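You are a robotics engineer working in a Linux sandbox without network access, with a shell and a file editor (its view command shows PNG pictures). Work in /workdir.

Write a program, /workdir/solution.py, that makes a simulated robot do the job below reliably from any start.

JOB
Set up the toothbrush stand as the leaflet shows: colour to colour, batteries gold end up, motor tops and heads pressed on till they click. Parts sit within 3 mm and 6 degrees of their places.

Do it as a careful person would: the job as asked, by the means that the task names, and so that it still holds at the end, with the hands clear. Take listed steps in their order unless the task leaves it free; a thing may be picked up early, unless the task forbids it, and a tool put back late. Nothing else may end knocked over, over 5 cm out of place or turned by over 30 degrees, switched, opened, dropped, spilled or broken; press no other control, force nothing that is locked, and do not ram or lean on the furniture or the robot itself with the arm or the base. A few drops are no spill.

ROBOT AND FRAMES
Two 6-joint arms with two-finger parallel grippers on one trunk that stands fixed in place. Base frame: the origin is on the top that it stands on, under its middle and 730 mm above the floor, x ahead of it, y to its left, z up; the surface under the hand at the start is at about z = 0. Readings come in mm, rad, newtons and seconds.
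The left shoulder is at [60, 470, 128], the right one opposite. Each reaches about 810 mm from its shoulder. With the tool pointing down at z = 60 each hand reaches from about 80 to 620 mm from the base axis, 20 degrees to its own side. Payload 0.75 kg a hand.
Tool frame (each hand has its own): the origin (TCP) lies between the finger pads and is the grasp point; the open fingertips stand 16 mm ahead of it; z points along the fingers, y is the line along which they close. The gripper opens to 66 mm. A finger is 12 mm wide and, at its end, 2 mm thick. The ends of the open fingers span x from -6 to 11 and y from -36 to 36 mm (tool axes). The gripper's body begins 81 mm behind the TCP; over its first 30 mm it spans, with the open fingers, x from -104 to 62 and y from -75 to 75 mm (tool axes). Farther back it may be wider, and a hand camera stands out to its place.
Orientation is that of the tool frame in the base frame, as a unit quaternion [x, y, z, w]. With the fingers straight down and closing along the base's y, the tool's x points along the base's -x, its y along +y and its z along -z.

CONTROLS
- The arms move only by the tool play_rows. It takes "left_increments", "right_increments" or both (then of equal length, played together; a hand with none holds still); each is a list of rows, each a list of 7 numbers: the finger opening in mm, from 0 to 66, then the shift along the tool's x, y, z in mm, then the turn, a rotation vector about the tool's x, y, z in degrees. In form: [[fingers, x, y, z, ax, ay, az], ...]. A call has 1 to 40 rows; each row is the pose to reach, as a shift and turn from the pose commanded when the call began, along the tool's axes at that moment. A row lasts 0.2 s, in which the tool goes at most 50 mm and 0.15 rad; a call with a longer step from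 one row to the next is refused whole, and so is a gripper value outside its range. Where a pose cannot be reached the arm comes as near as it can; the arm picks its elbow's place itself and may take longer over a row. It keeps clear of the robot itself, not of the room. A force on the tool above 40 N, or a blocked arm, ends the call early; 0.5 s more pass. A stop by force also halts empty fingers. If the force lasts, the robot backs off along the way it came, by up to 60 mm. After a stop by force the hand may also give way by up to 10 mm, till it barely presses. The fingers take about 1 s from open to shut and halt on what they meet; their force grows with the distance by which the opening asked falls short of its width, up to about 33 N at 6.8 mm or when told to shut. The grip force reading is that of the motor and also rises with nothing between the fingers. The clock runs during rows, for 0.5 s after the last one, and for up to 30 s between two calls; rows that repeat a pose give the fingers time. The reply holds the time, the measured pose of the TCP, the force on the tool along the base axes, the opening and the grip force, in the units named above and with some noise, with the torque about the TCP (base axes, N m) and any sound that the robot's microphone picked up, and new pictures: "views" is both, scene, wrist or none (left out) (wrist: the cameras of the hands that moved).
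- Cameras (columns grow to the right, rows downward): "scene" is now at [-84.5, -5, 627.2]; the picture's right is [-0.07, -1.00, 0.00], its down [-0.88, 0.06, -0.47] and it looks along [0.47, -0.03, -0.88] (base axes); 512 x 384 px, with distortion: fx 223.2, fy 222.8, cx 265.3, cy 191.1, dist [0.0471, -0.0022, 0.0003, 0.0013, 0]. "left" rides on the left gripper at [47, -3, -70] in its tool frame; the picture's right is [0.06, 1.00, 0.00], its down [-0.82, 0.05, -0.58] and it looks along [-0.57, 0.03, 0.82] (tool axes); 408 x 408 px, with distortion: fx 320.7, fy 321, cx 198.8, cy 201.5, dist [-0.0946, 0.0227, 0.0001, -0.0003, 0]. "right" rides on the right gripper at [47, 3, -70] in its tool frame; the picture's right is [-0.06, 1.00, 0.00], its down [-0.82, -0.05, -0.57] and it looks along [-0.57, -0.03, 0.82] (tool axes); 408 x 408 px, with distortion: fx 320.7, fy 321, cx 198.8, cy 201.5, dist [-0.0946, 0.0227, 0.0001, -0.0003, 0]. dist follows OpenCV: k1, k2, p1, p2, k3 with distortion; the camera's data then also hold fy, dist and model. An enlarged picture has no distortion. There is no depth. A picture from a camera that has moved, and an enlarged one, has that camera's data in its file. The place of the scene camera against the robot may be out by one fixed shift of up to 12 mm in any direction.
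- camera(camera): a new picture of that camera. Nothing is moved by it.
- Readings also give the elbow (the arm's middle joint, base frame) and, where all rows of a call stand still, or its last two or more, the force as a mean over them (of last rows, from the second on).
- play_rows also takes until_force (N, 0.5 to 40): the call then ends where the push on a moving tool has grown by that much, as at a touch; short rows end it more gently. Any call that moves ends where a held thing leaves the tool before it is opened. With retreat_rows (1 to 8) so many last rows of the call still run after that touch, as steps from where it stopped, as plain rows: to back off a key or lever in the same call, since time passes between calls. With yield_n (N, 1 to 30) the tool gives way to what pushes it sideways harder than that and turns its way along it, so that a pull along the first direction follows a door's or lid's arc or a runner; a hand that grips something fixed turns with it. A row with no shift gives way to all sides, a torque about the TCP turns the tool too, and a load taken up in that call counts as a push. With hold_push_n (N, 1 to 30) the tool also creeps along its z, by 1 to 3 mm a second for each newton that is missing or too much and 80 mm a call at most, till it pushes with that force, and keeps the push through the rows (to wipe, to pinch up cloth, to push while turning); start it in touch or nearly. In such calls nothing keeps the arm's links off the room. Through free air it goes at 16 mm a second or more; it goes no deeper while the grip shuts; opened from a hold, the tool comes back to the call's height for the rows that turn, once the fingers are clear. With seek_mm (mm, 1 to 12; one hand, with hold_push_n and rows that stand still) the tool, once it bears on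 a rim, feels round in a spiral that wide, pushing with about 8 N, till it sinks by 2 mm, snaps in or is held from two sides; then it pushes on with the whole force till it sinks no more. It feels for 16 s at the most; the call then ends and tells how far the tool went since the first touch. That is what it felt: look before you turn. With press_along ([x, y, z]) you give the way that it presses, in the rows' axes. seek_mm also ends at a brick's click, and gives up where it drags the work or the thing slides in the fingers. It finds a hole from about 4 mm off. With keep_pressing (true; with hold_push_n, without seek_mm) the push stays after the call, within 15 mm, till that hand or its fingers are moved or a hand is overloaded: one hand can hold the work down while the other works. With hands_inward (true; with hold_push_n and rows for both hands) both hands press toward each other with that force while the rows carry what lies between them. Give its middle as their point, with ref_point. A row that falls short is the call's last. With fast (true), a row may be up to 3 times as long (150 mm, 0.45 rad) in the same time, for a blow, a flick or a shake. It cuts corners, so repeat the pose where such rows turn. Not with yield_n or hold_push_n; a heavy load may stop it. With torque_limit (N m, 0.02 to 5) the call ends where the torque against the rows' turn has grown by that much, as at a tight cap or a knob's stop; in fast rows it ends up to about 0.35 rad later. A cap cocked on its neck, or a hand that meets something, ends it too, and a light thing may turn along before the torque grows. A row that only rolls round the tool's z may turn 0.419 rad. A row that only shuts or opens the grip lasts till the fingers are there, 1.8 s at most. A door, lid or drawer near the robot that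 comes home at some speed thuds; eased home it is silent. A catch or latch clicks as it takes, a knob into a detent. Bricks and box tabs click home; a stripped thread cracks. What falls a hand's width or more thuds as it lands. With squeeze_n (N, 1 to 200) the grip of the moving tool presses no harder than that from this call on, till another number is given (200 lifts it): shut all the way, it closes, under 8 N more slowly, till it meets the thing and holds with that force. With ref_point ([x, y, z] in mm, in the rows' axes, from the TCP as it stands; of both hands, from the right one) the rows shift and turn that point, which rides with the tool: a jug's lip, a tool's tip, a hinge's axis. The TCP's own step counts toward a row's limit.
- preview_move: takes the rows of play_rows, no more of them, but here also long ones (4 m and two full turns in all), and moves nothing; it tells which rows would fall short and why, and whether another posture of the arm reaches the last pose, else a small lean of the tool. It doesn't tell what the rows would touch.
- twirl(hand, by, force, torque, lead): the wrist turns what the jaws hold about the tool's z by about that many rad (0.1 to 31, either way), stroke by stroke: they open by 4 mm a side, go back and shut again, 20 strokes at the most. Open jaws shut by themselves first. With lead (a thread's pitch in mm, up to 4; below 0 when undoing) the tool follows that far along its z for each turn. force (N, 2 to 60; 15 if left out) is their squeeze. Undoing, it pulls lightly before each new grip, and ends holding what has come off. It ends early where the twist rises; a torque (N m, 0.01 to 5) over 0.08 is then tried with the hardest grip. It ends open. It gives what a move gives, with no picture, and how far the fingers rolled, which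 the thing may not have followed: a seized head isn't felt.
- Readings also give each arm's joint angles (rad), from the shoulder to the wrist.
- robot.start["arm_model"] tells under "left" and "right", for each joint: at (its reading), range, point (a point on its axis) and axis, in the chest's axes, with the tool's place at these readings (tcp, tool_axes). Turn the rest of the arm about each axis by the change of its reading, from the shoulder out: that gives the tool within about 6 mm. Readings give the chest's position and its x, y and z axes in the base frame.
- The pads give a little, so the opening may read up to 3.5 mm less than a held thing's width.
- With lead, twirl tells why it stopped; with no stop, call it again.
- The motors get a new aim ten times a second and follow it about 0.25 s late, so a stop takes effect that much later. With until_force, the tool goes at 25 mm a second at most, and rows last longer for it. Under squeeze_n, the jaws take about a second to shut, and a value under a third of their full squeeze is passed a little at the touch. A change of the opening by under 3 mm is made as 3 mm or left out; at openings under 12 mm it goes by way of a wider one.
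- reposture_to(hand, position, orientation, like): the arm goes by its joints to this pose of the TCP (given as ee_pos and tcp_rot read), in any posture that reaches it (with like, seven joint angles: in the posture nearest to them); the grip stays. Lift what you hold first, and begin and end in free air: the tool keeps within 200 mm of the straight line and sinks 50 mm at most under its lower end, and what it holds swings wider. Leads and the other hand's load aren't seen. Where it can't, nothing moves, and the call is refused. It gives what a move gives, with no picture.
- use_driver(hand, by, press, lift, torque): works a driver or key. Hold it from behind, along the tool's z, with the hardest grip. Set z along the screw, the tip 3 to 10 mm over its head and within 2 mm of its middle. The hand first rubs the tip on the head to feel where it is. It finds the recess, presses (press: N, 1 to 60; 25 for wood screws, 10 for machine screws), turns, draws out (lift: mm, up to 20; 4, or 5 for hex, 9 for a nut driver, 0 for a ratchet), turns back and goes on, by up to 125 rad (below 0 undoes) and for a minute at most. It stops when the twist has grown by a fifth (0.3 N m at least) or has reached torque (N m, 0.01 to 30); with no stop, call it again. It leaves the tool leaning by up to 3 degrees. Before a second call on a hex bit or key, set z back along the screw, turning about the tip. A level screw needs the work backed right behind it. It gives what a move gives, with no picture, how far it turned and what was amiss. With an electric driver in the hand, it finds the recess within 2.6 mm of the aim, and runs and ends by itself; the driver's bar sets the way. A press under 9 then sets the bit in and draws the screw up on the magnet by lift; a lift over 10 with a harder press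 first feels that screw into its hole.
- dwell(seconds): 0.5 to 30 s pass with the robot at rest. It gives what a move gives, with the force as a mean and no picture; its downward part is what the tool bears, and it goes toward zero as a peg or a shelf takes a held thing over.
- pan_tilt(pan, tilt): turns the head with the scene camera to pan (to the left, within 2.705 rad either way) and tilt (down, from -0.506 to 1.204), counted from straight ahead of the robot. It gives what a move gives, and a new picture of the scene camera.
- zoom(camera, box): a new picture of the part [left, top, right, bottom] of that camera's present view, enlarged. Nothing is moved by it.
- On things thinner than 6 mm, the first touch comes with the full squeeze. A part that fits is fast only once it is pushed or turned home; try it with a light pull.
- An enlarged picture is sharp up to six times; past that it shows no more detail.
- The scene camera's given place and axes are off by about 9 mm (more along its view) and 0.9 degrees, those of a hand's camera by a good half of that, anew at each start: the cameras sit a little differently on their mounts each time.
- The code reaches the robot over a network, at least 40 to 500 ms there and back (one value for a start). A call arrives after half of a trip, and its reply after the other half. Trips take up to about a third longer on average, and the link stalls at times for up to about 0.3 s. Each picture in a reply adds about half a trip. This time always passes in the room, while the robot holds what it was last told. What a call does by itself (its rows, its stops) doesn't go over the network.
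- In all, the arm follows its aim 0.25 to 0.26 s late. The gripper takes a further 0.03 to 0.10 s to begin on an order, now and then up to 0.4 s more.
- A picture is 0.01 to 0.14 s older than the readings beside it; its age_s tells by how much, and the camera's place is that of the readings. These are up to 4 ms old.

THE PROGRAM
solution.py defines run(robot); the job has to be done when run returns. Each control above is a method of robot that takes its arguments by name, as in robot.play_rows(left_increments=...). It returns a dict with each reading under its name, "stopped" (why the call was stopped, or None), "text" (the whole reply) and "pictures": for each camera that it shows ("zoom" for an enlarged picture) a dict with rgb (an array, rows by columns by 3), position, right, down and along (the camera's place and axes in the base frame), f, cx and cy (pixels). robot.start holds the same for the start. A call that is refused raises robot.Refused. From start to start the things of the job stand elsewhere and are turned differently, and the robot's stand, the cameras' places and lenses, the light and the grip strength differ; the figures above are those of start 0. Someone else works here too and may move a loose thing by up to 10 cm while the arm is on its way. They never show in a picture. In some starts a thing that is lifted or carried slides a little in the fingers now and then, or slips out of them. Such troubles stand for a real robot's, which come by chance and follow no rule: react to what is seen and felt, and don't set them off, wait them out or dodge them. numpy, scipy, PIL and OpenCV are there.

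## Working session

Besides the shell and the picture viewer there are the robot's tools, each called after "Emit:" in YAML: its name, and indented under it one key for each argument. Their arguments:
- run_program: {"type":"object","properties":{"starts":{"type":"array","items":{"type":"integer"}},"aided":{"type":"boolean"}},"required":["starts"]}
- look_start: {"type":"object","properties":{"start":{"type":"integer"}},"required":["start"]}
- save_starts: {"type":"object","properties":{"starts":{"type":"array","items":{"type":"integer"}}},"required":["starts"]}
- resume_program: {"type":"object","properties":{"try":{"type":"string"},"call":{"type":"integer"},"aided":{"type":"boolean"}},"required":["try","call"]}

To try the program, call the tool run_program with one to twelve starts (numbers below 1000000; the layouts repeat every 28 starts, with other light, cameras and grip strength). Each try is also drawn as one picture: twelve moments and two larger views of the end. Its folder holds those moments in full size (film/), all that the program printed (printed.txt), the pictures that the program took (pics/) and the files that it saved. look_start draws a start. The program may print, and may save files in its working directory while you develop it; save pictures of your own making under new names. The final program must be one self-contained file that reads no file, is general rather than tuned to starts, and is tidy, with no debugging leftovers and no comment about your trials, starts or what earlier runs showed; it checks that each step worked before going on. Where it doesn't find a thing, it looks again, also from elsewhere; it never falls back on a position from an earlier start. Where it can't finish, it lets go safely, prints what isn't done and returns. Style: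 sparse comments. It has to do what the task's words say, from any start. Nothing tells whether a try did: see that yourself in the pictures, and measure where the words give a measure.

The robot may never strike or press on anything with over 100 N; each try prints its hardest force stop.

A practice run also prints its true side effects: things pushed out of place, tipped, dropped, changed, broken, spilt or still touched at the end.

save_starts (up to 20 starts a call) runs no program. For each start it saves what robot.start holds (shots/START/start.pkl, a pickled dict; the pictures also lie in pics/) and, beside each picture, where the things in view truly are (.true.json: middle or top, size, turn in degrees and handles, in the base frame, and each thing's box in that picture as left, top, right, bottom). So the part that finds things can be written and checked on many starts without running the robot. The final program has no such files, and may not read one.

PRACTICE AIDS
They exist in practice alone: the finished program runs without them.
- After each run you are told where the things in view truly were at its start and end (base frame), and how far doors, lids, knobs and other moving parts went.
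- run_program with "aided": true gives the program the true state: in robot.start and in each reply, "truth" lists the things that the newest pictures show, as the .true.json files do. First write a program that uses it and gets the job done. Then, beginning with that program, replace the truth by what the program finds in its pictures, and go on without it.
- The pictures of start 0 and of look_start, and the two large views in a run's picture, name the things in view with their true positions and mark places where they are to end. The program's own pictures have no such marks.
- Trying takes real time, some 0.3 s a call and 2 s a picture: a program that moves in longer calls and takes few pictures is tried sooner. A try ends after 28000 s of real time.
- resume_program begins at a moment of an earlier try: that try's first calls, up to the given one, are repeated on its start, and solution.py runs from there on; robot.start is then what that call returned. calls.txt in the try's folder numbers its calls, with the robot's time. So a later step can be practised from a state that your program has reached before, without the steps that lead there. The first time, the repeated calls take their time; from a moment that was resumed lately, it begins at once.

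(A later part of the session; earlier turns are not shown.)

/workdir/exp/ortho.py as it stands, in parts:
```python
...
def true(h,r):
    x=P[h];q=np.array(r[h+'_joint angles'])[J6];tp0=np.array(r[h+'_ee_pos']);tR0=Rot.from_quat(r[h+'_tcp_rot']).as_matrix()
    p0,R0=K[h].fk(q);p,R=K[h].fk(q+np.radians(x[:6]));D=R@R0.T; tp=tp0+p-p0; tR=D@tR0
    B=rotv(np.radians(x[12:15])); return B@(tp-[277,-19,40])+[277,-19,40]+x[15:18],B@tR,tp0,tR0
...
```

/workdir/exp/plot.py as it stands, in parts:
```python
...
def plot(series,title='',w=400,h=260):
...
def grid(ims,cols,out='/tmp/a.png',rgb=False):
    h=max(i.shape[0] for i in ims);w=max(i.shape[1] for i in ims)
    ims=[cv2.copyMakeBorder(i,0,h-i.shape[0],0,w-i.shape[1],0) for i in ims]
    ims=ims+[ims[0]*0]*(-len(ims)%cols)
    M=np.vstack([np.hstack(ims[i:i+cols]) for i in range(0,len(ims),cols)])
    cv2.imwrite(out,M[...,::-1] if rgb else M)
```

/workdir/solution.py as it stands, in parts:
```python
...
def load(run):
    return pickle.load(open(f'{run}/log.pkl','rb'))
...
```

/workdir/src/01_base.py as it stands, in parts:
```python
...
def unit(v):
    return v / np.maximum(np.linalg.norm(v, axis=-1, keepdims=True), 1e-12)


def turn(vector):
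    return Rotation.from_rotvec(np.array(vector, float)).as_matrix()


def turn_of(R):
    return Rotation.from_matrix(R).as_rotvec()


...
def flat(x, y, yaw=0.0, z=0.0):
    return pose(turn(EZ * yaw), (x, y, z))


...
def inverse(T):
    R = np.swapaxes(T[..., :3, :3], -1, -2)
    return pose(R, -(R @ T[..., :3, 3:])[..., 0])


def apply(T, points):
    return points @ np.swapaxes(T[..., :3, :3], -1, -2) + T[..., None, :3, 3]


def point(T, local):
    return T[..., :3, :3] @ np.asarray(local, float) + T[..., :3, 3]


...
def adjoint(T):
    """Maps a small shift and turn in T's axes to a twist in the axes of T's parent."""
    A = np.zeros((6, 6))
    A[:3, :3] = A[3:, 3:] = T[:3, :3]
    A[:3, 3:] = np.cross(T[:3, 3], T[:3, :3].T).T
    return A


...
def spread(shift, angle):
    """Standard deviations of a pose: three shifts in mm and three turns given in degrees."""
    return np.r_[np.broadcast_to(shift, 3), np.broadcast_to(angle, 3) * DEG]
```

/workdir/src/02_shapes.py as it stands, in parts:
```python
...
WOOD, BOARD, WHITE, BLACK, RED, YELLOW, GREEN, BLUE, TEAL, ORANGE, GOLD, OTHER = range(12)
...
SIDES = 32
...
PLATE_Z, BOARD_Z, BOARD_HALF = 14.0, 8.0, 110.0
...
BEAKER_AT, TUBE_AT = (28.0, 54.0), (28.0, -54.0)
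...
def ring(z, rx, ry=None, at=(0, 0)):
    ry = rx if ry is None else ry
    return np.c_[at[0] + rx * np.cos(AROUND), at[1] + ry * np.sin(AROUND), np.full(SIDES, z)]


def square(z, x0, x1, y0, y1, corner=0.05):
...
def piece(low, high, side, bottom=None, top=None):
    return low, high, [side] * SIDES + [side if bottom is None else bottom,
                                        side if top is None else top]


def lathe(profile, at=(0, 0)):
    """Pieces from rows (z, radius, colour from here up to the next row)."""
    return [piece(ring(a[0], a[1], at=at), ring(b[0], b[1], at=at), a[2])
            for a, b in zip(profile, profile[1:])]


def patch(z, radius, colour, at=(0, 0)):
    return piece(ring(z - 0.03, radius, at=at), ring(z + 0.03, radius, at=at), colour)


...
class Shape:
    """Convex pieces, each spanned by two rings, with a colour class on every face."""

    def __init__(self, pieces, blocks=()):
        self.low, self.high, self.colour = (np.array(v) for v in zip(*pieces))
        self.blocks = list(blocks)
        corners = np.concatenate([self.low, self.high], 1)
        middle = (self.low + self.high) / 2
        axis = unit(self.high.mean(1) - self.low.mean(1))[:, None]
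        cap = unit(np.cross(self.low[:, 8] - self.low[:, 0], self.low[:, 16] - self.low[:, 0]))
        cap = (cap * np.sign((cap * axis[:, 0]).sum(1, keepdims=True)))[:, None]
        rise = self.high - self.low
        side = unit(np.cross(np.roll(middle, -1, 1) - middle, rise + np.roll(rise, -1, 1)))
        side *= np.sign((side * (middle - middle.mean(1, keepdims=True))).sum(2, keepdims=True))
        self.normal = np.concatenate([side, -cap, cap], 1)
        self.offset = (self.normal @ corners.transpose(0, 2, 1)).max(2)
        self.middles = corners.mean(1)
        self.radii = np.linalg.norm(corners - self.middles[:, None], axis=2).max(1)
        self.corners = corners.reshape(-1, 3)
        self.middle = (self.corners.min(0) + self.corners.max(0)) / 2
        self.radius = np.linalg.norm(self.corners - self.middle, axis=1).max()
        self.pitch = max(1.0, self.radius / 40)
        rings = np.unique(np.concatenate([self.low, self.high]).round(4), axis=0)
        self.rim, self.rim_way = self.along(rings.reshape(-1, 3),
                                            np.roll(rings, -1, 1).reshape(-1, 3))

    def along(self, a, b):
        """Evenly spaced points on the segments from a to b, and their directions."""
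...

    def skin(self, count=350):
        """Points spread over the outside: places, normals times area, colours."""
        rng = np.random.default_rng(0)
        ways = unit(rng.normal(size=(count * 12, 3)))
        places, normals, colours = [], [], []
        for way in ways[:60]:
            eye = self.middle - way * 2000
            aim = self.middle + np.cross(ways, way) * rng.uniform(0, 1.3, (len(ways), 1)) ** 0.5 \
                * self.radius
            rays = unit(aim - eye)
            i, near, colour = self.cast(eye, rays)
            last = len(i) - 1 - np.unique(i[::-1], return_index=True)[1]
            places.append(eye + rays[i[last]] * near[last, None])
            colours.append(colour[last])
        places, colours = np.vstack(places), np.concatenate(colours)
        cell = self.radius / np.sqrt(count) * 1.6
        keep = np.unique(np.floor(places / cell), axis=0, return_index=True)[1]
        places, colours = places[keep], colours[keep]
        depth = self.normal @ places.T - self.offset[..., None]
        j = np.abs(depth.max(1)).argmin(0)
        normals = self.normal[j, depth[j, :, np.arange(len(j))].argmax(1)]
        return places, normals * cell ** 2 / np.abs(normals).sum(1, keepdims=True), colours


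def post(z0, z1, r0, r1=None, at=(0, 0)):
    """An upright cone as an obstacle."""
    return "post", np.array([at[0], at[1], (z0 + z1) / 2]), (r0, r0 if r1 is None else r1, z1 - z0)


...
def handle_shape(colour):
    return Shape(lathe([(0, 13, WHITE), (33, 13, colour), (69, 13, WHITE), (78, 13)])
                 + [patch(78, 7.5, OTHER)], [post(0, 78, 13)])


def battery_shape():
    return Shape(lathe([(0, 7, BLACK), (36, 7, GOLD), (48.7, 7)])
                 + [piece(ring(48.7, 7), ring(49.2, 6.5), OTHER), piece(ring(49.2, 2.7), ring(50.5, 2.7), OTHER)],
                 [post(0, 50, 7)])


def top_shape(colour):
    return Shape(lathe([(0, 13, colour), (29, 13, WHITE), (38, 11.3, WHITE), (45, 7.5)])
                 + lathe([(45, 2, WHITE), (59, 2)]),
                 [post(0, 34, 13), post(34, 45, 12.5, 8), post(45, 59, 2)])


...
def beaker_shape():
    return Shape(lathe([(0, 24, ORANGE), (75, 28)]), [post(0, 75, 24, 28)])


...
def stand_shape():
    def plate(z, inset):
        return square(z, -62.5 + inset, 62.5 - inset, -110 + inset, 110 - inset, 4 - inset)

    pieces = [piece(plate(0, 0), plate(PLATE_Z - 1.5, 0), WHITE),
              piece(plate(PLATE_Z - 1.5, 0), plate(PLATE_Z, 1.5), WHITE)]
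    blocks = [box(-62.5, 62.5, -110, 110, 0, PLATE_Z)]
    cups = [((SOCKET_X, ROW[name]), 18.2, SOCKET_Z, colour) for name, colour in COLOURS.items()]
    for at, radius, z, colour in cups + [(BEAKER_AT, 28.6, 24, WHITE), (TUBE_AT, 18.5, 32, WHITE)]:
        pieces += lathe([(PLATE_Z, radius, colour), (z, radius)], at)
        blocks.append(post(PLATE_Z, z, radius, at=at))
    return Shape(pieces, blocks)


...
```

View /tmp/b.png

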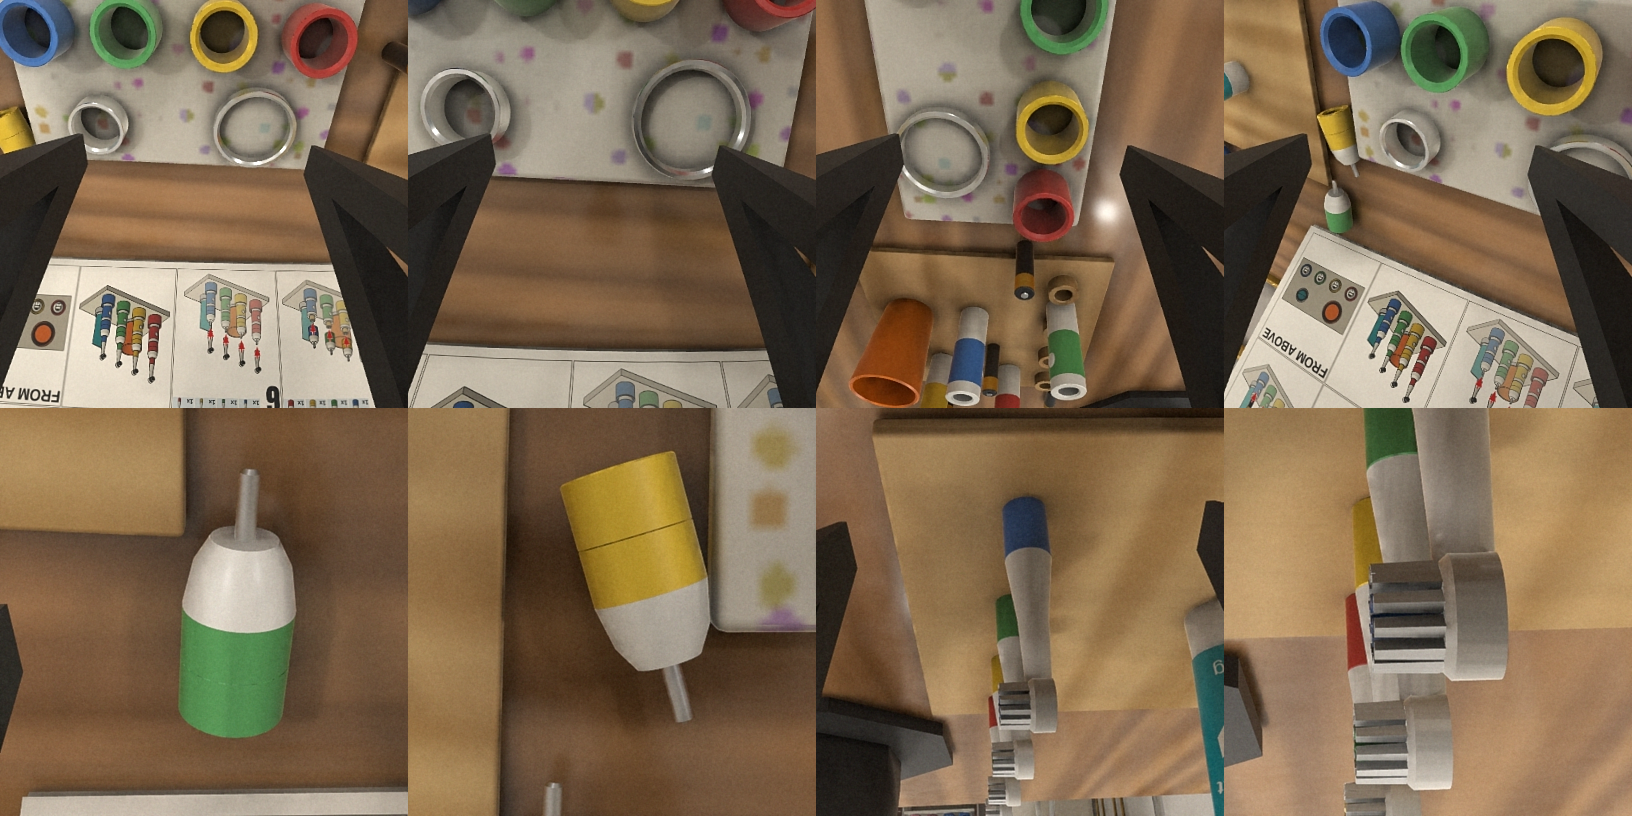

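```bash
cd /workdir && python3 - <<'E'
s=open('src/02_shapes.py').read()
a=s.index('    def skin(self');b=s.index('def post(')
s=s[:a]+'''    def cover(self, count=900):
        """Points spread over the outside: places, normals times area, colours."""
        ends = [np.broadcast_to(r.mean(1, keepdims=True), r.shape) for r in (self.low, self.high)]
        a = np.stack([self.low, ends[0], ends[1]], 1)
        b = np.stack([self.high, self.low, self.high], 1)
        a2, b2 = np.roll(a, -1, 2), np.roll(b, -1, 2)
        area = np.cumsum(np.linalg.norm(np.cross(b2 - a, b - a2), axis=-1)) / 2
        n = np.arange(count) + 0.5
        at = np.unravel_index(np.searchsorted(area, n / count * area[-1]), a.shape[:3])
        u, v = (n * 0.7549 % 1)[:, None], (n * 0.5698 % 1)[:, None]
        v = np.where(at[1][:, None] > 0, np.sqrt(v), v)
        places = (a[at] * (1 - u) + a2[at] * u) * (1 - v) + (b[at] * (1 - u) + b2[at] * u) * v
        face = at[0], np.where(at[1] > 0, SIDES - 1 + at[1], at[2])
        normals = self.normal[face]
        depth = self.normal @ (places + 0.02 * normals).T - self.offset[..., None]
        depth[at[0], 0, np.arange(count)] = 1
        bare = depth.max(1).min(0) > 0
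        return places[bare], normals[bare] * area[-1] / count, self.colour[face][bare]


'''+s[b:]
s=s.replace('''                                            np.roll(rings, -1, 1).reshape(-1, 3))
''','''                                            np.roll(rings, -1, 1).reshape(-1, 3))
        self.skin = self.cover()
''')
s=s.replace('''def __init__(self, pieces, blocks=()):
        self.low,''','''def __init__(self, pieces, blocks=(), is_round=False):
        self.is_round = is_round
        self.low,''')
s=s.replace("[patch(78, 7.5, OTHER)], [post(0, 78, 13)])","[patch(78, 8, OTHER)], [post(0, 78, 13)], True)")
s=s.replace('''    return Shape(lathe([(0, 7, BLACK), (36, 7, GOLD), (48.7, 7)])
                 + [piece(ring(48.7, 7), ring(49.2, 6.5), OTHER), piece(ring(49.2, 2.7), ring(50.5, 2.7), OTHER)],
                 [post(0, 50, 7)])''','''    return Shape(lathe([(0, 7, BLACK), (36, 7, GOLD), (48.7, 7, OTHER), (49.2, 6.5)])
                 + lathe([(49.2, 2.7, OTHER), (50.5, 2.7)]) + [patch(0, 5, OTHER)],
                 [post(0, 50, 7)], True)''')
s=s.replace('''lathe([(45, 2, WHITE), (59, 2)]),
                 [post(0, 34, 13), post(34, 45, 12.5, 8), post(45, 59, 2)])''','''lathe([(45, 2, WHITE), (59, 2)]) + [patch(0, 8, OTHER)],
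                 [post(0, 34, 13), post(34, 45, 12.5, 8), post(45, 59, 2)], True)''')
s=s.replace("[post(0, 75, 24, 28)])","[post(0, 75, 24, 28)], True)")
s=s.replace('''        pieces += lathe([(PLATE_Z, radius, colour), (z, radius)], at)
''','''        pieces += lathe([(PLATE_Z, radius, colour), (z, radius)], at)
        pieces.append(patch(z, radius - 4.5, OTHER, at))
''')
s=s.replace("(BEAKER_AT, 28.6, 24, WHITE), (TUBE_AT, 18.5, 32, WHITE)","(BEAKER_AT, 28.6, 24, OTHER), (TUBE_AT, 18.5, 32, OTHER)")
open('src/02_shapes.py','w').write(s)
E
cat > src/03_vision.py <<'E'
# Pictures. A colour is described by log(R/G), log(G/B) and the log of its brightness.

TINTS = [  # class, share of a usual picture, mean, standard deviations, their correlation
    (WOOD, 0.35, (0.30, 0.33, 4.60), (0.06, 0.07, 0.30), 0.6),
    (BOARD, 0.15, (0.23, 0.40, 4.75), (0.04, 0.08, 0.25), 0.5),
    (WHITE, 0.15, (0.06, 0.08, 5.00), (0.045, 0.06, 0.35), 0.6),
    (BLACK, 0.10, (0.10, 0.12, 3.50), (0.10, 0.11, 0.35), 0.7),
    (RED, 0.02, (0.92, 0.14, 4.25), (0.18, 0.09, 0.35), 0.3),
    (YELLOW, 0.02, (0.22, 1.12, 4.55), (0.05, 0.25, 0.35), 0.3),
    (GREEN, 0.02, (-0.43, 0.45, 4.45), (0.14, 0.10, 0.38), -0.2),
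    (BLUE, 0.02, (-0.36, -0.39, 4.35), (0.12, 0.13, 0.38), 0.7),
    (TEAL, 0.02, (-0.92, -0.03, 4.40), (0.30, 0.07, 0.35), 0.4),
    (ORANGE, 0.02, (0.72, 1.20, 4.10), (0.09, 0.28, 0.40), 0.5),
    (GOLD, 0.01, (0.47, 1.20, 4.05), (0.08, 0.30, 0.30), 0.5),
    (OTHER, 0.12, (0.15, 0.30, 4.30), (0.60, 0.70, 0.80), 0.0)]
SHARE, TINT, TINT_SPREAD, TINT_TIE = (np.array(v) for v in list(zip(*TINTS))[1:])
TINT_WEIGHT = np.linalg.inv([np.outer(s, s) * [[1, r, 0], [r, 1, 0], [0, 0, 1]]
                             for s, r in zip(TINT_SPREAD, TINT_TIE)])
CELL_LOW, CELL_SIZE, CELLS = np.array([-1.8, -1.1, 2.0]), np.array([0.03, 0.04, 0.2]), (120, 90, 20)


def class_chances(tints):
    off = tints[:, None] - TINT
    far = np.einsum("nki,kij,nkj->nk", off, TINT_WEIGHT, off, optimize=True)
    chance = SHARE * np.sqrt(np.linalg.det(TINT_WEIGHT)) * (1 + far / 12) ** -7.5
    return chance / chance.sum(1, keepdims=True)


def agreement_table():
    """For each cell of colour space and each class: from -1 (not it) to 1 (it)."""
    tints = CELL_LOW + (np.indices(CELLS).reshape(3, -1).T + 0.5) * CELL_SIZE
    odds = np.log(class_chances(tints) / np.maximum(SHARE, 0.08) + 1e-9)
    odds[:, OTHER] = 0
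    return np.vstack([np.clip(odds / 1.5, -1, 1), np.zeros(len(TINT))]).astype(np.float32)


AGREEMENT = agreement_table()
BLANK = len(AGREEMENT) - 1


class View:
    """A picture without distortion, seen from the frame `camera`."""

    def __init__(self, camera, rgb, f, centre):
        self.camera, self.f, self.centre = camera, f, np.array(centre, float)
        self.size = np.array(rgb.shape[1::-1])
        self.rgb = np.sqrt(rgb.astype(np.float32) + 8)
        logs = np.log(cv2.GaussianBlur(rgb, (3, 3), 0.7).astype(np.float32) + 8)
        tints = logs @ np.float32([[1, 0, 1 / 3], [-1, 1, 1 / 3], [0, -1, 1 / 3]])
        filled = rgb.any(2)
        step = max(1, filled.sum() // 3000)
        tints -= self.colour_cast(tints[filled][::step])
        cell = ((tints - np.float32(CELL_LOW)) / np.float32(CELL_SIZE)).astype(np.int32)
        self.cell = np.ravel_multi_index(tuple(cell.transpose(2, 0, 1)), CELLS, "clip")
        self.cell[~filled] = BLANK
        self.cell[[0, -1]] = self.cell[:, [0, -1]] = BLANK

    @staticmethod
    def colour_cast(tints):
        cast = np.zeros(3)
        for _ in range(5):
            chance = class_chances(tints - cast)
            count = chance.sum(0) + 1e-6
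            weight = np.minimum(count / len(tints) * 10, 1)[:, None, None] * TINT_WEIGHT
            off = chance.T @ tints / count[:, None] - TINT
            cast = np.linalg.solve(weight.sum(0) + np.diag([150, 100, 8]),
                                   np.einsum("kij,kj->i", weight, off))
        return cast.astype(np.float32)

    def project(self, points):
        return self.f * points[..., :2] / np.maximum(points[..., 2:], 1) + self.centre

    def rays(self, pixels):
        flat_rays = (pixels - self.centre) / self.f
        return unit(np.concatenate([flat_rays, np.ones_like(flat_rays[..., :1])], -1))

    def cells_at(self, pixels, cell=None):
        at = np.clip(pixels + 0.5, 0, self.size - 1).astype(int)
        return (self.cell if cell is None else cell)[at[..., 1], at[..., 0]]

    def shows(self, pixels, margin=0):
        return ((pixels > margin) & (pixels < self.size - 1 - margin)).all(-1) \
            & (self.cells_at(pixels) != BLANK)

    def slopes(self, T, points):
        """How the pixels of a thing's points move with a small shift and turn of the thing."""
        seen = apply(T, points)
        lens = np.zeros((len(points), 2, 3))
        lens[:, 0, 0] = lens[:, 1, 1] = 1
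        lens[:, :, 2] = -seen[:, :2] / seen[:, 2:]
        shift = lens * (self.f / seen[:, 2])[:, None, None] @ T[:3, :3]
        return np.concatenate([shift, np.cross(points[:, None], shift)], 2)


def first_hits(rays, solids):
    """The nearest of the solids (shape, pose in the camera) on each ray: which, how far, colour."""
    which, far = np.full(len(rays), -1), np.full(len(rays), np.inf)
    colour = np.full(len(rays), OTHER)
    for k, (shape, T) in enumerate(solids):
        middle = point(T, shape.middle)
        near = np.nonzero(middle @ middle - (rays @ middle) ** 2 < shape.radius ** 2)[0]
        if len(near):
            i, t, c = shape.cast(inverse(T)[:3, 3], rays[near] @ T[:3, :3])
            closer = t < far[near[i]]
            i = near[i[closer]]
            which[i], far[i], colour[i] = k, t[closer], c[closer]
    return which, far, colour


def visible_skin(view, shape, T, others):
    """Mask of the skin points in sight, and the area in pixels that each stands for."""
    places, normals, _ = shape.skin
    seen = apply(T, places)
    far = np.linalg.norm(seen, axis=1)
    area = -((normals @ T[:3, :3].T) * seen).sum(1) * view.f ** 2 / np.maximum(seen[:, 2], 15) ** 3
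    mask = (area > 0) & (seen[:, 2] > 15) & view.shows(view.project(seen))
    mask[mask] = first_hits(unit(seen[mask]), [(shape, T)] + others)[1] > far[mask] - 0.5
    return mask, area


def skin_scores(view, shape, poses, mask=slice(None), cell=None):
    """For each pose: the area (mm²) where the picture has the model's colours, less the rest."""
    places, normals, colours = (v[mask] for v in shape.skin)
    toward = unit(inverse(poses)[:, :3, 3] - shape.middle)
    agree = AGREEMENT[view.cells_at(view.project(apply(poses, places)), cell), colours]
    return (agree * np.maximum(toward @ normals.T, 0)).sum(1)


def skin_agreement(view, shape, T, others):
    """How well the colour that fits worst agrees, from -1 to 1, and the pixels in sight."""
    mask, area = visible_skin(view, shape, T, others)
    places, _, colours = (v[mask & (shape.skin[2] != OTHER)] for v in shape.skin)
    area = area[mask & (shape.skin[2] != OTHER)]
    agree = AGREEMENT[view.cells_at(view.project(apply(T, places))), colours]
    means = [np.average(agree[colours == c], weights=area[colours == c]) for c in set(colours)
             if area[colours == c].sum() > 0.12 * area.sum() and (colours == c).sum() > 5]
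    return min(means, default=0.0), area.sum()


def nudged(T, steps):
    return T @ pose(turn(steps[..., 3:]), steps[..., :3])


def align(view, shape, T, prior, mask=slice(None), cell=None, count=160):
    """The pose within the prior whose colours fit best, by rounds of random tries."""
    rng = np.random.default_rng(0)
    values, axes = np.linalg.eigh(prior)
    root = axes * np.sqrt(np.maximum(values, 0))
    scale = np.linalg.norm(shape.skin[1][mask], axis=1).sum() / 400
    mean, shape_of = np.zeros(6), np.eye(6) * 1.3
    for _ in range(6):
        tries = mean + rng.normal(size=(count, 6)) @ shape_of.T
        tries[0] = mean
        score = skin_scores(view, shape, nudged(T, tries @ root.T), mask, cell)
        order = np.argsort((tries ** 2).sum(1) * scale / 2 - score)[:count // 10]
        mean = tries[order].mean(0)
        shape_of = np.linalg.cholesky(np.cov(tries[order].T) + 0.15 * shape_of @ shape_of.T)
    return nudged(T, root @ mean), score[order].mean()


def model_edges(view, shape, T, others):
    """The thing's edges in sight: points, their normals in the picture and both sides' colours."""
    points, way = shape.outline(inverse(T)[:3, 3])
    seen = apply(T, points)
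    pixels = view.project(seen)
    keep = (seen[:, 2] > 15) & view.shows(pixels, 5)
    points, way, seen, pixels = points[keep], way[keep], seen[keep], pixels[keep]
    normal = unit(view.project(apply(T, points + way * 0.1)) - pixels)[:, ::-1] * [1, -1]
    step = np.array([-0.3, 0.3, -2.5, 2.5])[:, None, None]
    hits = first_hits(view.rays(pixels + step * normal).reshape(-1, 3), [(shape, T)] + others)
    which, far, colour = (v.reshape(4, -1) for v in hits)
    behind = far - np.linalg.norm(seen, axis=1)
    blur = 1 + 4 * np.sqrt(seen[:, 2] / view.f)
    on = (which[:2] == 0) & (np.abs(behind[:2]) < blur)
    clear = (behind[:2] > -blur).all(0) & (which[:2] == which[2:]).all(0) \
        & (colour[:2] == colour[2:]).all(0)
    outline = on.any(0) & (which[:2] != 0).any(0) & ((behind[:2].max(0) > 2 * blur) | ~on.all(0))
    outline &= np.where(on[0], which[1] <= 0, which[0] <= 0) | (behind[:2].max(0) > 2 * blur) \
        | (colour[0] != colour[1])
    step_down = on.any(0) & (behind[:2].max(0) > 2 * blur)
    border = (which[:2] == 0).all(0) & (colour[0] != colour[1]) & (colour[:2] != OTHER).all(0)
    keep = clear & on.any(0) & (outline | step_down & (colour[0] != colour[1]) | border)
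    flip = ~on[0]
    normal[flip] *= -1
    inner, outer = np.where(flip, colour[1], colour[0]), np.where(flip, colour[0], colour[1])
    keep &= (inner != OTHER) & ((inner != outer) | (inner == WHITE))
    return points[keep], normal[keep], inner[keep], outer[keep], ~on.all(0)[keep]


def find_edges(view, pixels, normal, inner, outer, reach):
    """Offsets along the normals to the likeliest edges in the picture, and how sure each is."""
    steps = np.arange(-reach - 3, reach + 3.1, 0.5)
    line = pixels[:, None] + steps[:, None] * normal[:, None]
    side = normal[:, None, ::-1] * [1, -1]
    profile = sum(cv2.remap(view.rgb, np.float32(line + k * side), None, cv2.INTER_CUBIC,
                            borderMode=cv2.BORDER_REPLICATE) for k in (-1, 0, 1)) / 3
    slope = np.linalg.norm(profile[:, 4:] - profile[:, :-4], axis=2)
    cells = view.cells_at(line)
    side_of = AGREEMENT[cells, inner[:, None]] - 0.5 * AGREEMENT[cells, outer[:, None]]
    change = (side_of[:, :-12] + side_of[:, 2:-10] - side_of[:, 10:-2] - side_of[:, 12:]) / 2
    before, here, after = slope[:, 3:-5], slope[:, 4:-4], slope[:, 5:-3]
    offsets = steps[6:-6]
    merit = np.log(here + 0.1) + 0.8 * change - 0.8 * (offsets / reach) ** 2
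    merit[(here < before) | (here <= after)] = -99
    best = np.arange(len(pixels)), merit.argmax(1)
    bend = np.minimum(before[best] - 2 * here[best] + after[best], -1e-6)
    sure = np.clip((here[best] - 0.4) / 1.2, 0, 1) * np.clip(0.4 + 0.6 * change[best], 0.05, 1)
    return offsets[best[1]] + 0.25 * (before[best] - after[best]) / bend, sure * (merit[best] > -99)


def difference(A, B):
    """The small shift and turn, in A's axes, that leads from A to B."""
    D = inverse(A) @ B
    return np.r_[D[:3, 3], turn_of(D[:3, :3])]


def fit_edges(view, shape, expected, prior, T, others, reach=4):
    """Fits the outline, beginning at T.

    Returns the pose, the evidence (rows H and values y with H @ step = y at unit noise)
    and the share of the edges that were found; or None if too few edges are in sight.
    """
    stiffness = np.zeros((7, 7))
    stiffness[:6, :6] = np.linalg.inv(prior + np.diag(spread(0.01, 0.01) ** 2))
    grown = 0.0
    for reach, tolerance in ((2 * reach, reach), (reach, reach / 2), (3, 1.2)):
        points, normal, inner, outer, is_outline = model_edges(view, shape, T, others)
        if len(points) < 15:
            return None
        scale = view.f / point(T, shape.middle)[2].clip(30)
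        stiffness[6, 6] = 1 / (0.25 ** 2 + (0.08 * scale) ** 2)
        pixels = view.project(apply(T, points))
        offset, sure = find_edges(view, pixels, normal, inner, outer, reach)
        sure = sure * min(1, shape.pitch * scale / 3) / 0.6 ** 2
        target = (pixels * normal).sum(1) + offset
        for width in tolerance * np.array([3, 2, 1.4, 1, 1]):
            J = np.c_[np.einsum("ni,nij->nj", normal, view.slopes(T, points)), is_outline]
            J[:, 5] *= not shape.is_round
            miss = target - (view.project(apply(T, points)) * normal).sum(1) - grown * is_outline
            weight = sure / (1 + (miss / width) ** 2) ** 2
            info, pull = J.T * weight @ J, J.T * weight @ miss
            off = np.r_[difference(expected, T), grown]
            off[5] *= not shape.is_round
            step = np.linalg.solve(info + stiffness, pull - stiffness @ off)
            fitted, grown_at = T, grown
            T, grown = nudged(T, step[:6]), grown + step[6]
    share = info[:6, 6] / (info[6, 6] + stiffness[6, 6])
    pull = pull[:6] - share * (pull[6] - stiffness[6, 6] * grown_at)
    values, axes = np.linalg.eigh(info[:6, :6] - np.outer(share, info[6, :6]))
    values = np.sqrt(np.maximum(values, 1e-9))
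    found = (np.abs(miss) < 1.2) & (sure > 0.15 * sure.max())
    telling = inner != outer
    return fitted, (values[:, None] * axes.T, axes.T @ pull / values), \
        found[telling].sum() / max(telling.sum(), 12)
E
cat > src/04_belief.py <<'E'
# The filter. Frames hang on each other, and each adds its errors to one covariance.

class Belief:
    def __init__(self):
        self.P = np.zeros((0, 0))
        self.frames = []

    def add(self, node, sigma):
        n = len(self.P)
        self.frames.append(node)
        self.P = np.pad(self.P, (0, len(sigma)))
        self.P[n:, n:] = np.diag(np.square(sigma))
        return slice(n, len(self.P))

    def slopes(self, a, b):
        """How the pose of b as seen from a changes with the errors, in b's axes."""
        return adjoint(inverse(b.pose())) @ (b.jacobian() - a.jacobian())

    def doubt(self, a, b):
        G = self.slopes(a, b)
        return G @ self.P @ G.T

    def fuse(self, a, b, measured, H, y, noise):
        """Takes in that b lies at `measured` from a, give or take a step with H @ step = y."""
        total = np.zeros(len(self.P))
        for _ in range(3):
            now = inverse(a.pose()) @ b.pose()
            C = H @ adjoint(inverse(measured) @ now) @ self.slopes(a, b)
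            gain = np.linalg.solve(C @ self.P @ C.T + noise, C @ self.P).T
            new = gain @ (y - H @ difference(measured, now) + C @ total)
            for node in self.frames:
                node.correct((new - total)[node.slot])
            total = new
        self.P -= gain @ (C @ self.P)
        self.P = (self.P + self.P.T) / 2


class Frame:
    """A pose that is fixed to a parent frame and known only roughly."""

    def __init__(self, belief, parent=None, local=np.eye(4), sigma=np.zeros(6)):
        self.belief, self.parent, self.local = belief, parent, local
        self.slot = belief.add(self, sigma)

    def pose(self):
        return self.parent.pose() @ self.local if self.parent else self.local

    def jacobian(self):
        J = self.parent.jacobian() if self.parent else np.zeros((6, len(self.belief.P)))
        J[:, self.slot] += adjoint(self.pose())
        return J

    def correct(self, step):
        if step.any():
            self.local = nudged(self.local, step)

    def put(self, parent, local, sigma, axes=np.eye(3)):
        """Starts afresh at a pose in the parent; sigma counts along the given local axes."""
        self.parent, self.local = parent, local
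        self.belief.P[self.slot] = self.belief.P[:, self.slot] = 0
        self.loosen(sigma, pose(axes))

    def loosen(self, sigma, about=np.eye(4)):
        """Adds doubt, given as shifts and turns of the local frame `about`."""
        A = adjoint(about) * sigma
        self.belief.P[self.slot, self.slot] += A @ A.T

    def hang_on(self, parent):
        """Changes the parent and keeps the pose and what is known of it."""
        G = self.belief.slopes(parent, self)
        self.parent, self.local = parent, inverse(parent.pose()) @ self.pose()
        self.remap(G)

    def spin(self, angle):
        """Turns the axes of a round thing about its z."""
        turned = flat(0, 0, angle)
        self.local = self.local @ turned
        self.remap(adjoint(inverse(turned)) @ np.eye(len(self.belief.P))[self.slot])

    def remap(self, G):
        P = self.belief.P
        P[self.slot] = G @ P
        P[:, self.slot] = P @ G.T
E
cat > build.py <<'E'
import glob,sys
parts=[open(f).read().strip('\n') for f in sorted(glob.glob('src/[0-9]*.py'))]
for extra in sys.argv[1:]: parts.append(open('exp/%s.py'%extra).read().strip('\n'))
open('solution.py','w').write('\n\n\n'.join(parts)+'\n')
E
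cat > exp/lib.py <<'E'
import glob,time,pickle,json,sys
for _f in sorted(glob.glob('/workdir/src/[0-9]*.py')): exec(compile(open(_f).read(),_f,'exec'))
exec(open('/workdir/exp/plot.py').read())
exec(open('/workdir/exp/draw.py').read())
np.set_printoptions(precision=2,suppress=True,linewidth=170)
E
cat > exp/draw.py <<'E'
def canvas(view,k=1):
    im=np.clip(view.rgb**2-8+.5,0,255).astype(np.uint8)
    return cv2.resize(im,None,fx=k,fy=k,interpolation=cv2.INTER_CUBIC) if k!=1 else im
def draw(im,view,shape,T,others=[],col=(255,0,255),k=1):
    pts=model_edges(view,shape,T,others)[0]
    for u in (view.project(apply(T,pts))+.5)*k-.5:
        x,y=int(u[0]+.5),int(u[1]+.5); im[y:y+1+(k>1),x:x+1+(k>1)]=col
PAL=np.array([(120,80,50),(200,170,110),(255,255,255),(0,0,0),(255,0,0),(255,255,0),(0,200,0),(0,0,255),(0,200,200),(255,128,0),(255,0,255),(128,128,128)],np.uint8)
def classes(view):
    best=np.where(AGREEMENT.max(1)>0.2,(AGREEMENT+np.arange(12)*0).argmax(1),11); return PAL[best[view.cell]]
E
cat > /tmp/t.py <<'E'
exec(open('/workdir/exp/lib.py').read())
def mosaic(run):
    L=pickle.load(open(run+'/log.pkl','rb'))
    ims=[r['pictures']['zoom'] for n,k,r in L if n=='zoom']
    M=np.zeros((752,2000,3),np.uint8)
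    for p in ims:
        s=1100/p['f']
        cv2.warpAffine(p['rgb'],np.array([[s,0,1000-s*p['cx']],[0,s,376-s*p['cy']]]),(2000,752),M,cv2.INTER_LINEAR,cv2.BORDER_TRANSPARENT)
    return M
ims=[]
for s in (0,1,5,8):
    M=mosaic('runs/009_start%d'%s);t=time.time();v=View(None,M,1100,(1000,376));print(time.time()-t)
    ims.append(classes(v)[60:720,300:1900][::2,::2])
grid(ims,2,rgb=True)
E
time python3 /tmp/t.py
```

```text
0.11588072776794434
0.11865067481994629
0.12762212753295898
0.13813447952270508
real	0m1.705s
user	0m1.371s
sys	0m0.391s
```

View /tmp/a.png

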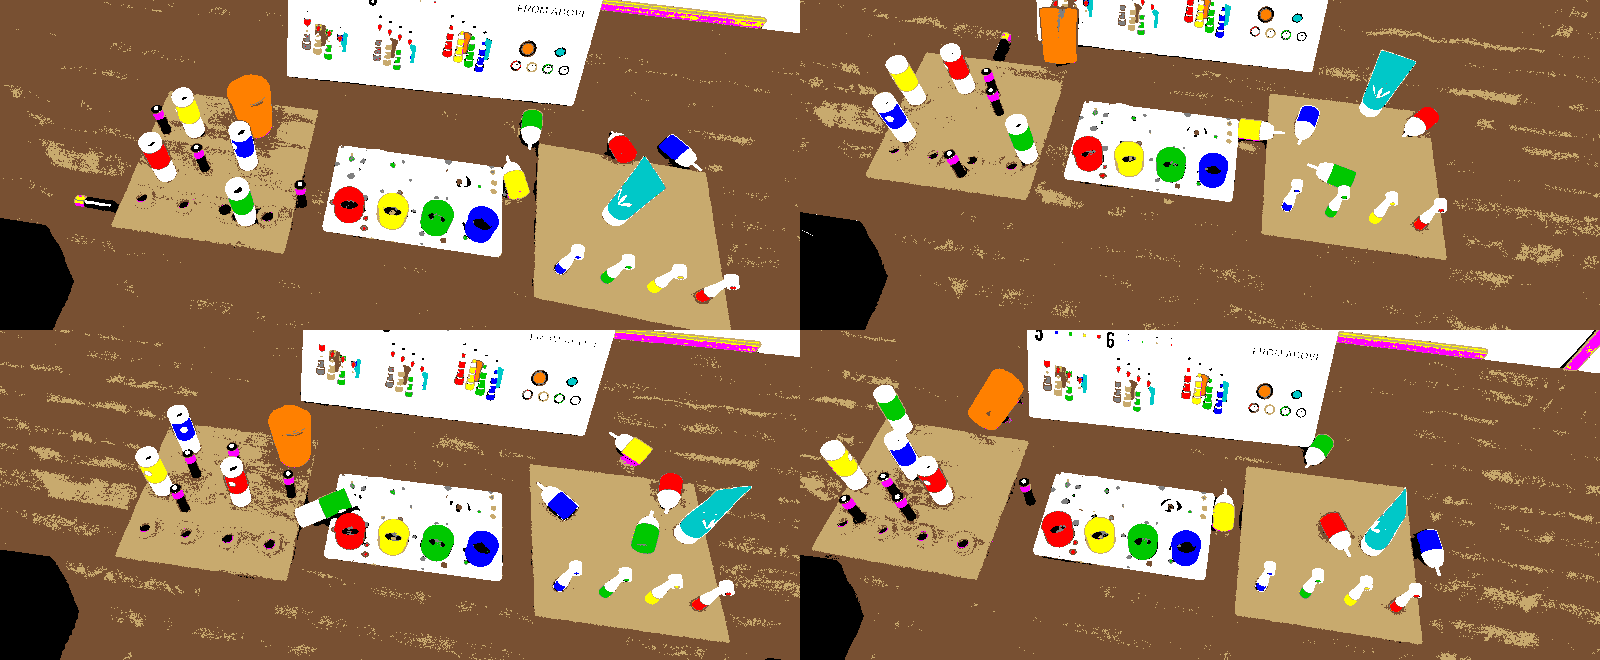

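```bash
cd /workdir
python3 - <<'E'
import pickle,json,glob,numpy as np
np.set_printoptions(precision=3,suppress=True,linewidth=170)
s=pickle.load(open('shots/0/start.pkl','rb'))
for k,v in s['arm_model']['left'].items(): print(k,np.array(v).tolist())
print(s['arm_model']['right']['point'][0],s['arm_model']['right']['range'])
print({k:v for k,v in s['pictures']['left'].items() if k!='rgb'})
print([k for k in s])
j=json.load(open(glob.glob('shots/1/pics/*scene*.true.json')[0]))
print(str(j)[:700])
E
```

```text
at [0.71105, 0.13352, 0.0, 1.44618, -0.00017, 1.58092, 0.70599]
range [[-3.05433, 3.05433], [-1.81514, 1.22173], [0.0, 0.0], [0.03491, 3.10669], [-3.05433, 3.05433], [-1.8326, 2.19911], [-3.05433, 3.05433]]
point [[60.0, 470.0, -48.0], [60.0, 470.0, 0.0], [60.0, 470.0, 0.0], [135.0, 405.4, 289.4], [286.5, 274.9, 287.7], [362.3, 209.6, 286.8], [360.8, 211.0, 182.0]]
axis [[0.0, 0.0, -1.0], [0.6526, 0.7577, 0.0], [0.0, 0.0, 0.0], [0.6526, 0.7577, 0.0], [-0.7576, 0.6526, 0.0089], [0.6526, 0.7577, 0.0001], [0.0144, -0.0126, 0.9998]]
slides [False, False, False, False, False, False, False]
tcp [359.5, 212.1, 87.1]
tool_axes [[-0.9999, 0.0042, 0.0137], [0.0043, 0.9999, 0.0125], [-0.0136, 0.0126, -0.9998]]
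[60.0, -470.0, -48.0] [[-3.05433, 3.05433], [-1.81514, 1.22173], [0.0, 0.0], [0.03491, 3.10669], [-3.05433, 3.05433], [-1.8326, 2.19911], [-3.05433, 3.05433]]
{'position': array([313.4, 208.9, 286.8]), 'right': array([-0.057,  0.998,  0.013]), 'down': array([0.824, 0.04 , 0.565]), 'along': array([ 0.563,  0.043, -0.825]), 'f': 320.7, 'cx': 198.8, 'cy': 201.5, 'fy': 321.0, 'dist': array([-0.095,  0.023,  0.   , -0.   ,  0.   ]), 'model': 'radial', 'age_s': 0.027}
['stopped', 'text', 't', 'left_ee_pos', 'left_tcp_rot', 'left_contact_force', 'left_moment', 'left_gripper_width', 'left_grasp_force', 'left_joint angles', 'left_elbow', 'right_ee_pos', 'right_tcp_rot', 'right_contact_force', 'right_moment', 'right_gripper_width', 'right_grasp_force', 'right_joint angles', 'right_elbow', 'chest position', 'chest axes', 'head pan, tilt', 'pictures', 'arm_model']
{'time_s': 0.0, 'things': [{'name': 'red brush handle', 'centre': [388.0, 366.0, 47.0], 'size': [26.0, 26.0, 78.0], 'yaw': -128.0, 'tilt': 0, 'foot_top_z': [8.0, 86.0], 'box': [204, 147, 215, 164]}, {'name': 'black brush battery', 'centre': [384.0, 322.0, 33.0], 'size': [14.0, 14.0, 50.0], 'yaw': -32.0, 'tilt': 0, 'foot_top_z': [8.0, 59.0], 'box': [218, 155, 223, 165]}, {'name': 'yellow brush handle', 'centre': [357.0, 429.0, 47.0], 'size': [26.0, 26.0, 78.0], 'yaw': -136.0, 'tilt': 0, 'foot_top_z': [8.0, 86.0], 'box': [185, 150, 198, 167]}, {'name': 'black brush battery', 'centre': [248.0, 325.0, 33.0], 'size': [14.0, 14.0, 50.0], 'yaw': -133.0, 'tilt': 0, 'foot_top_z': [8.0, 59.0], 'box': 
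```

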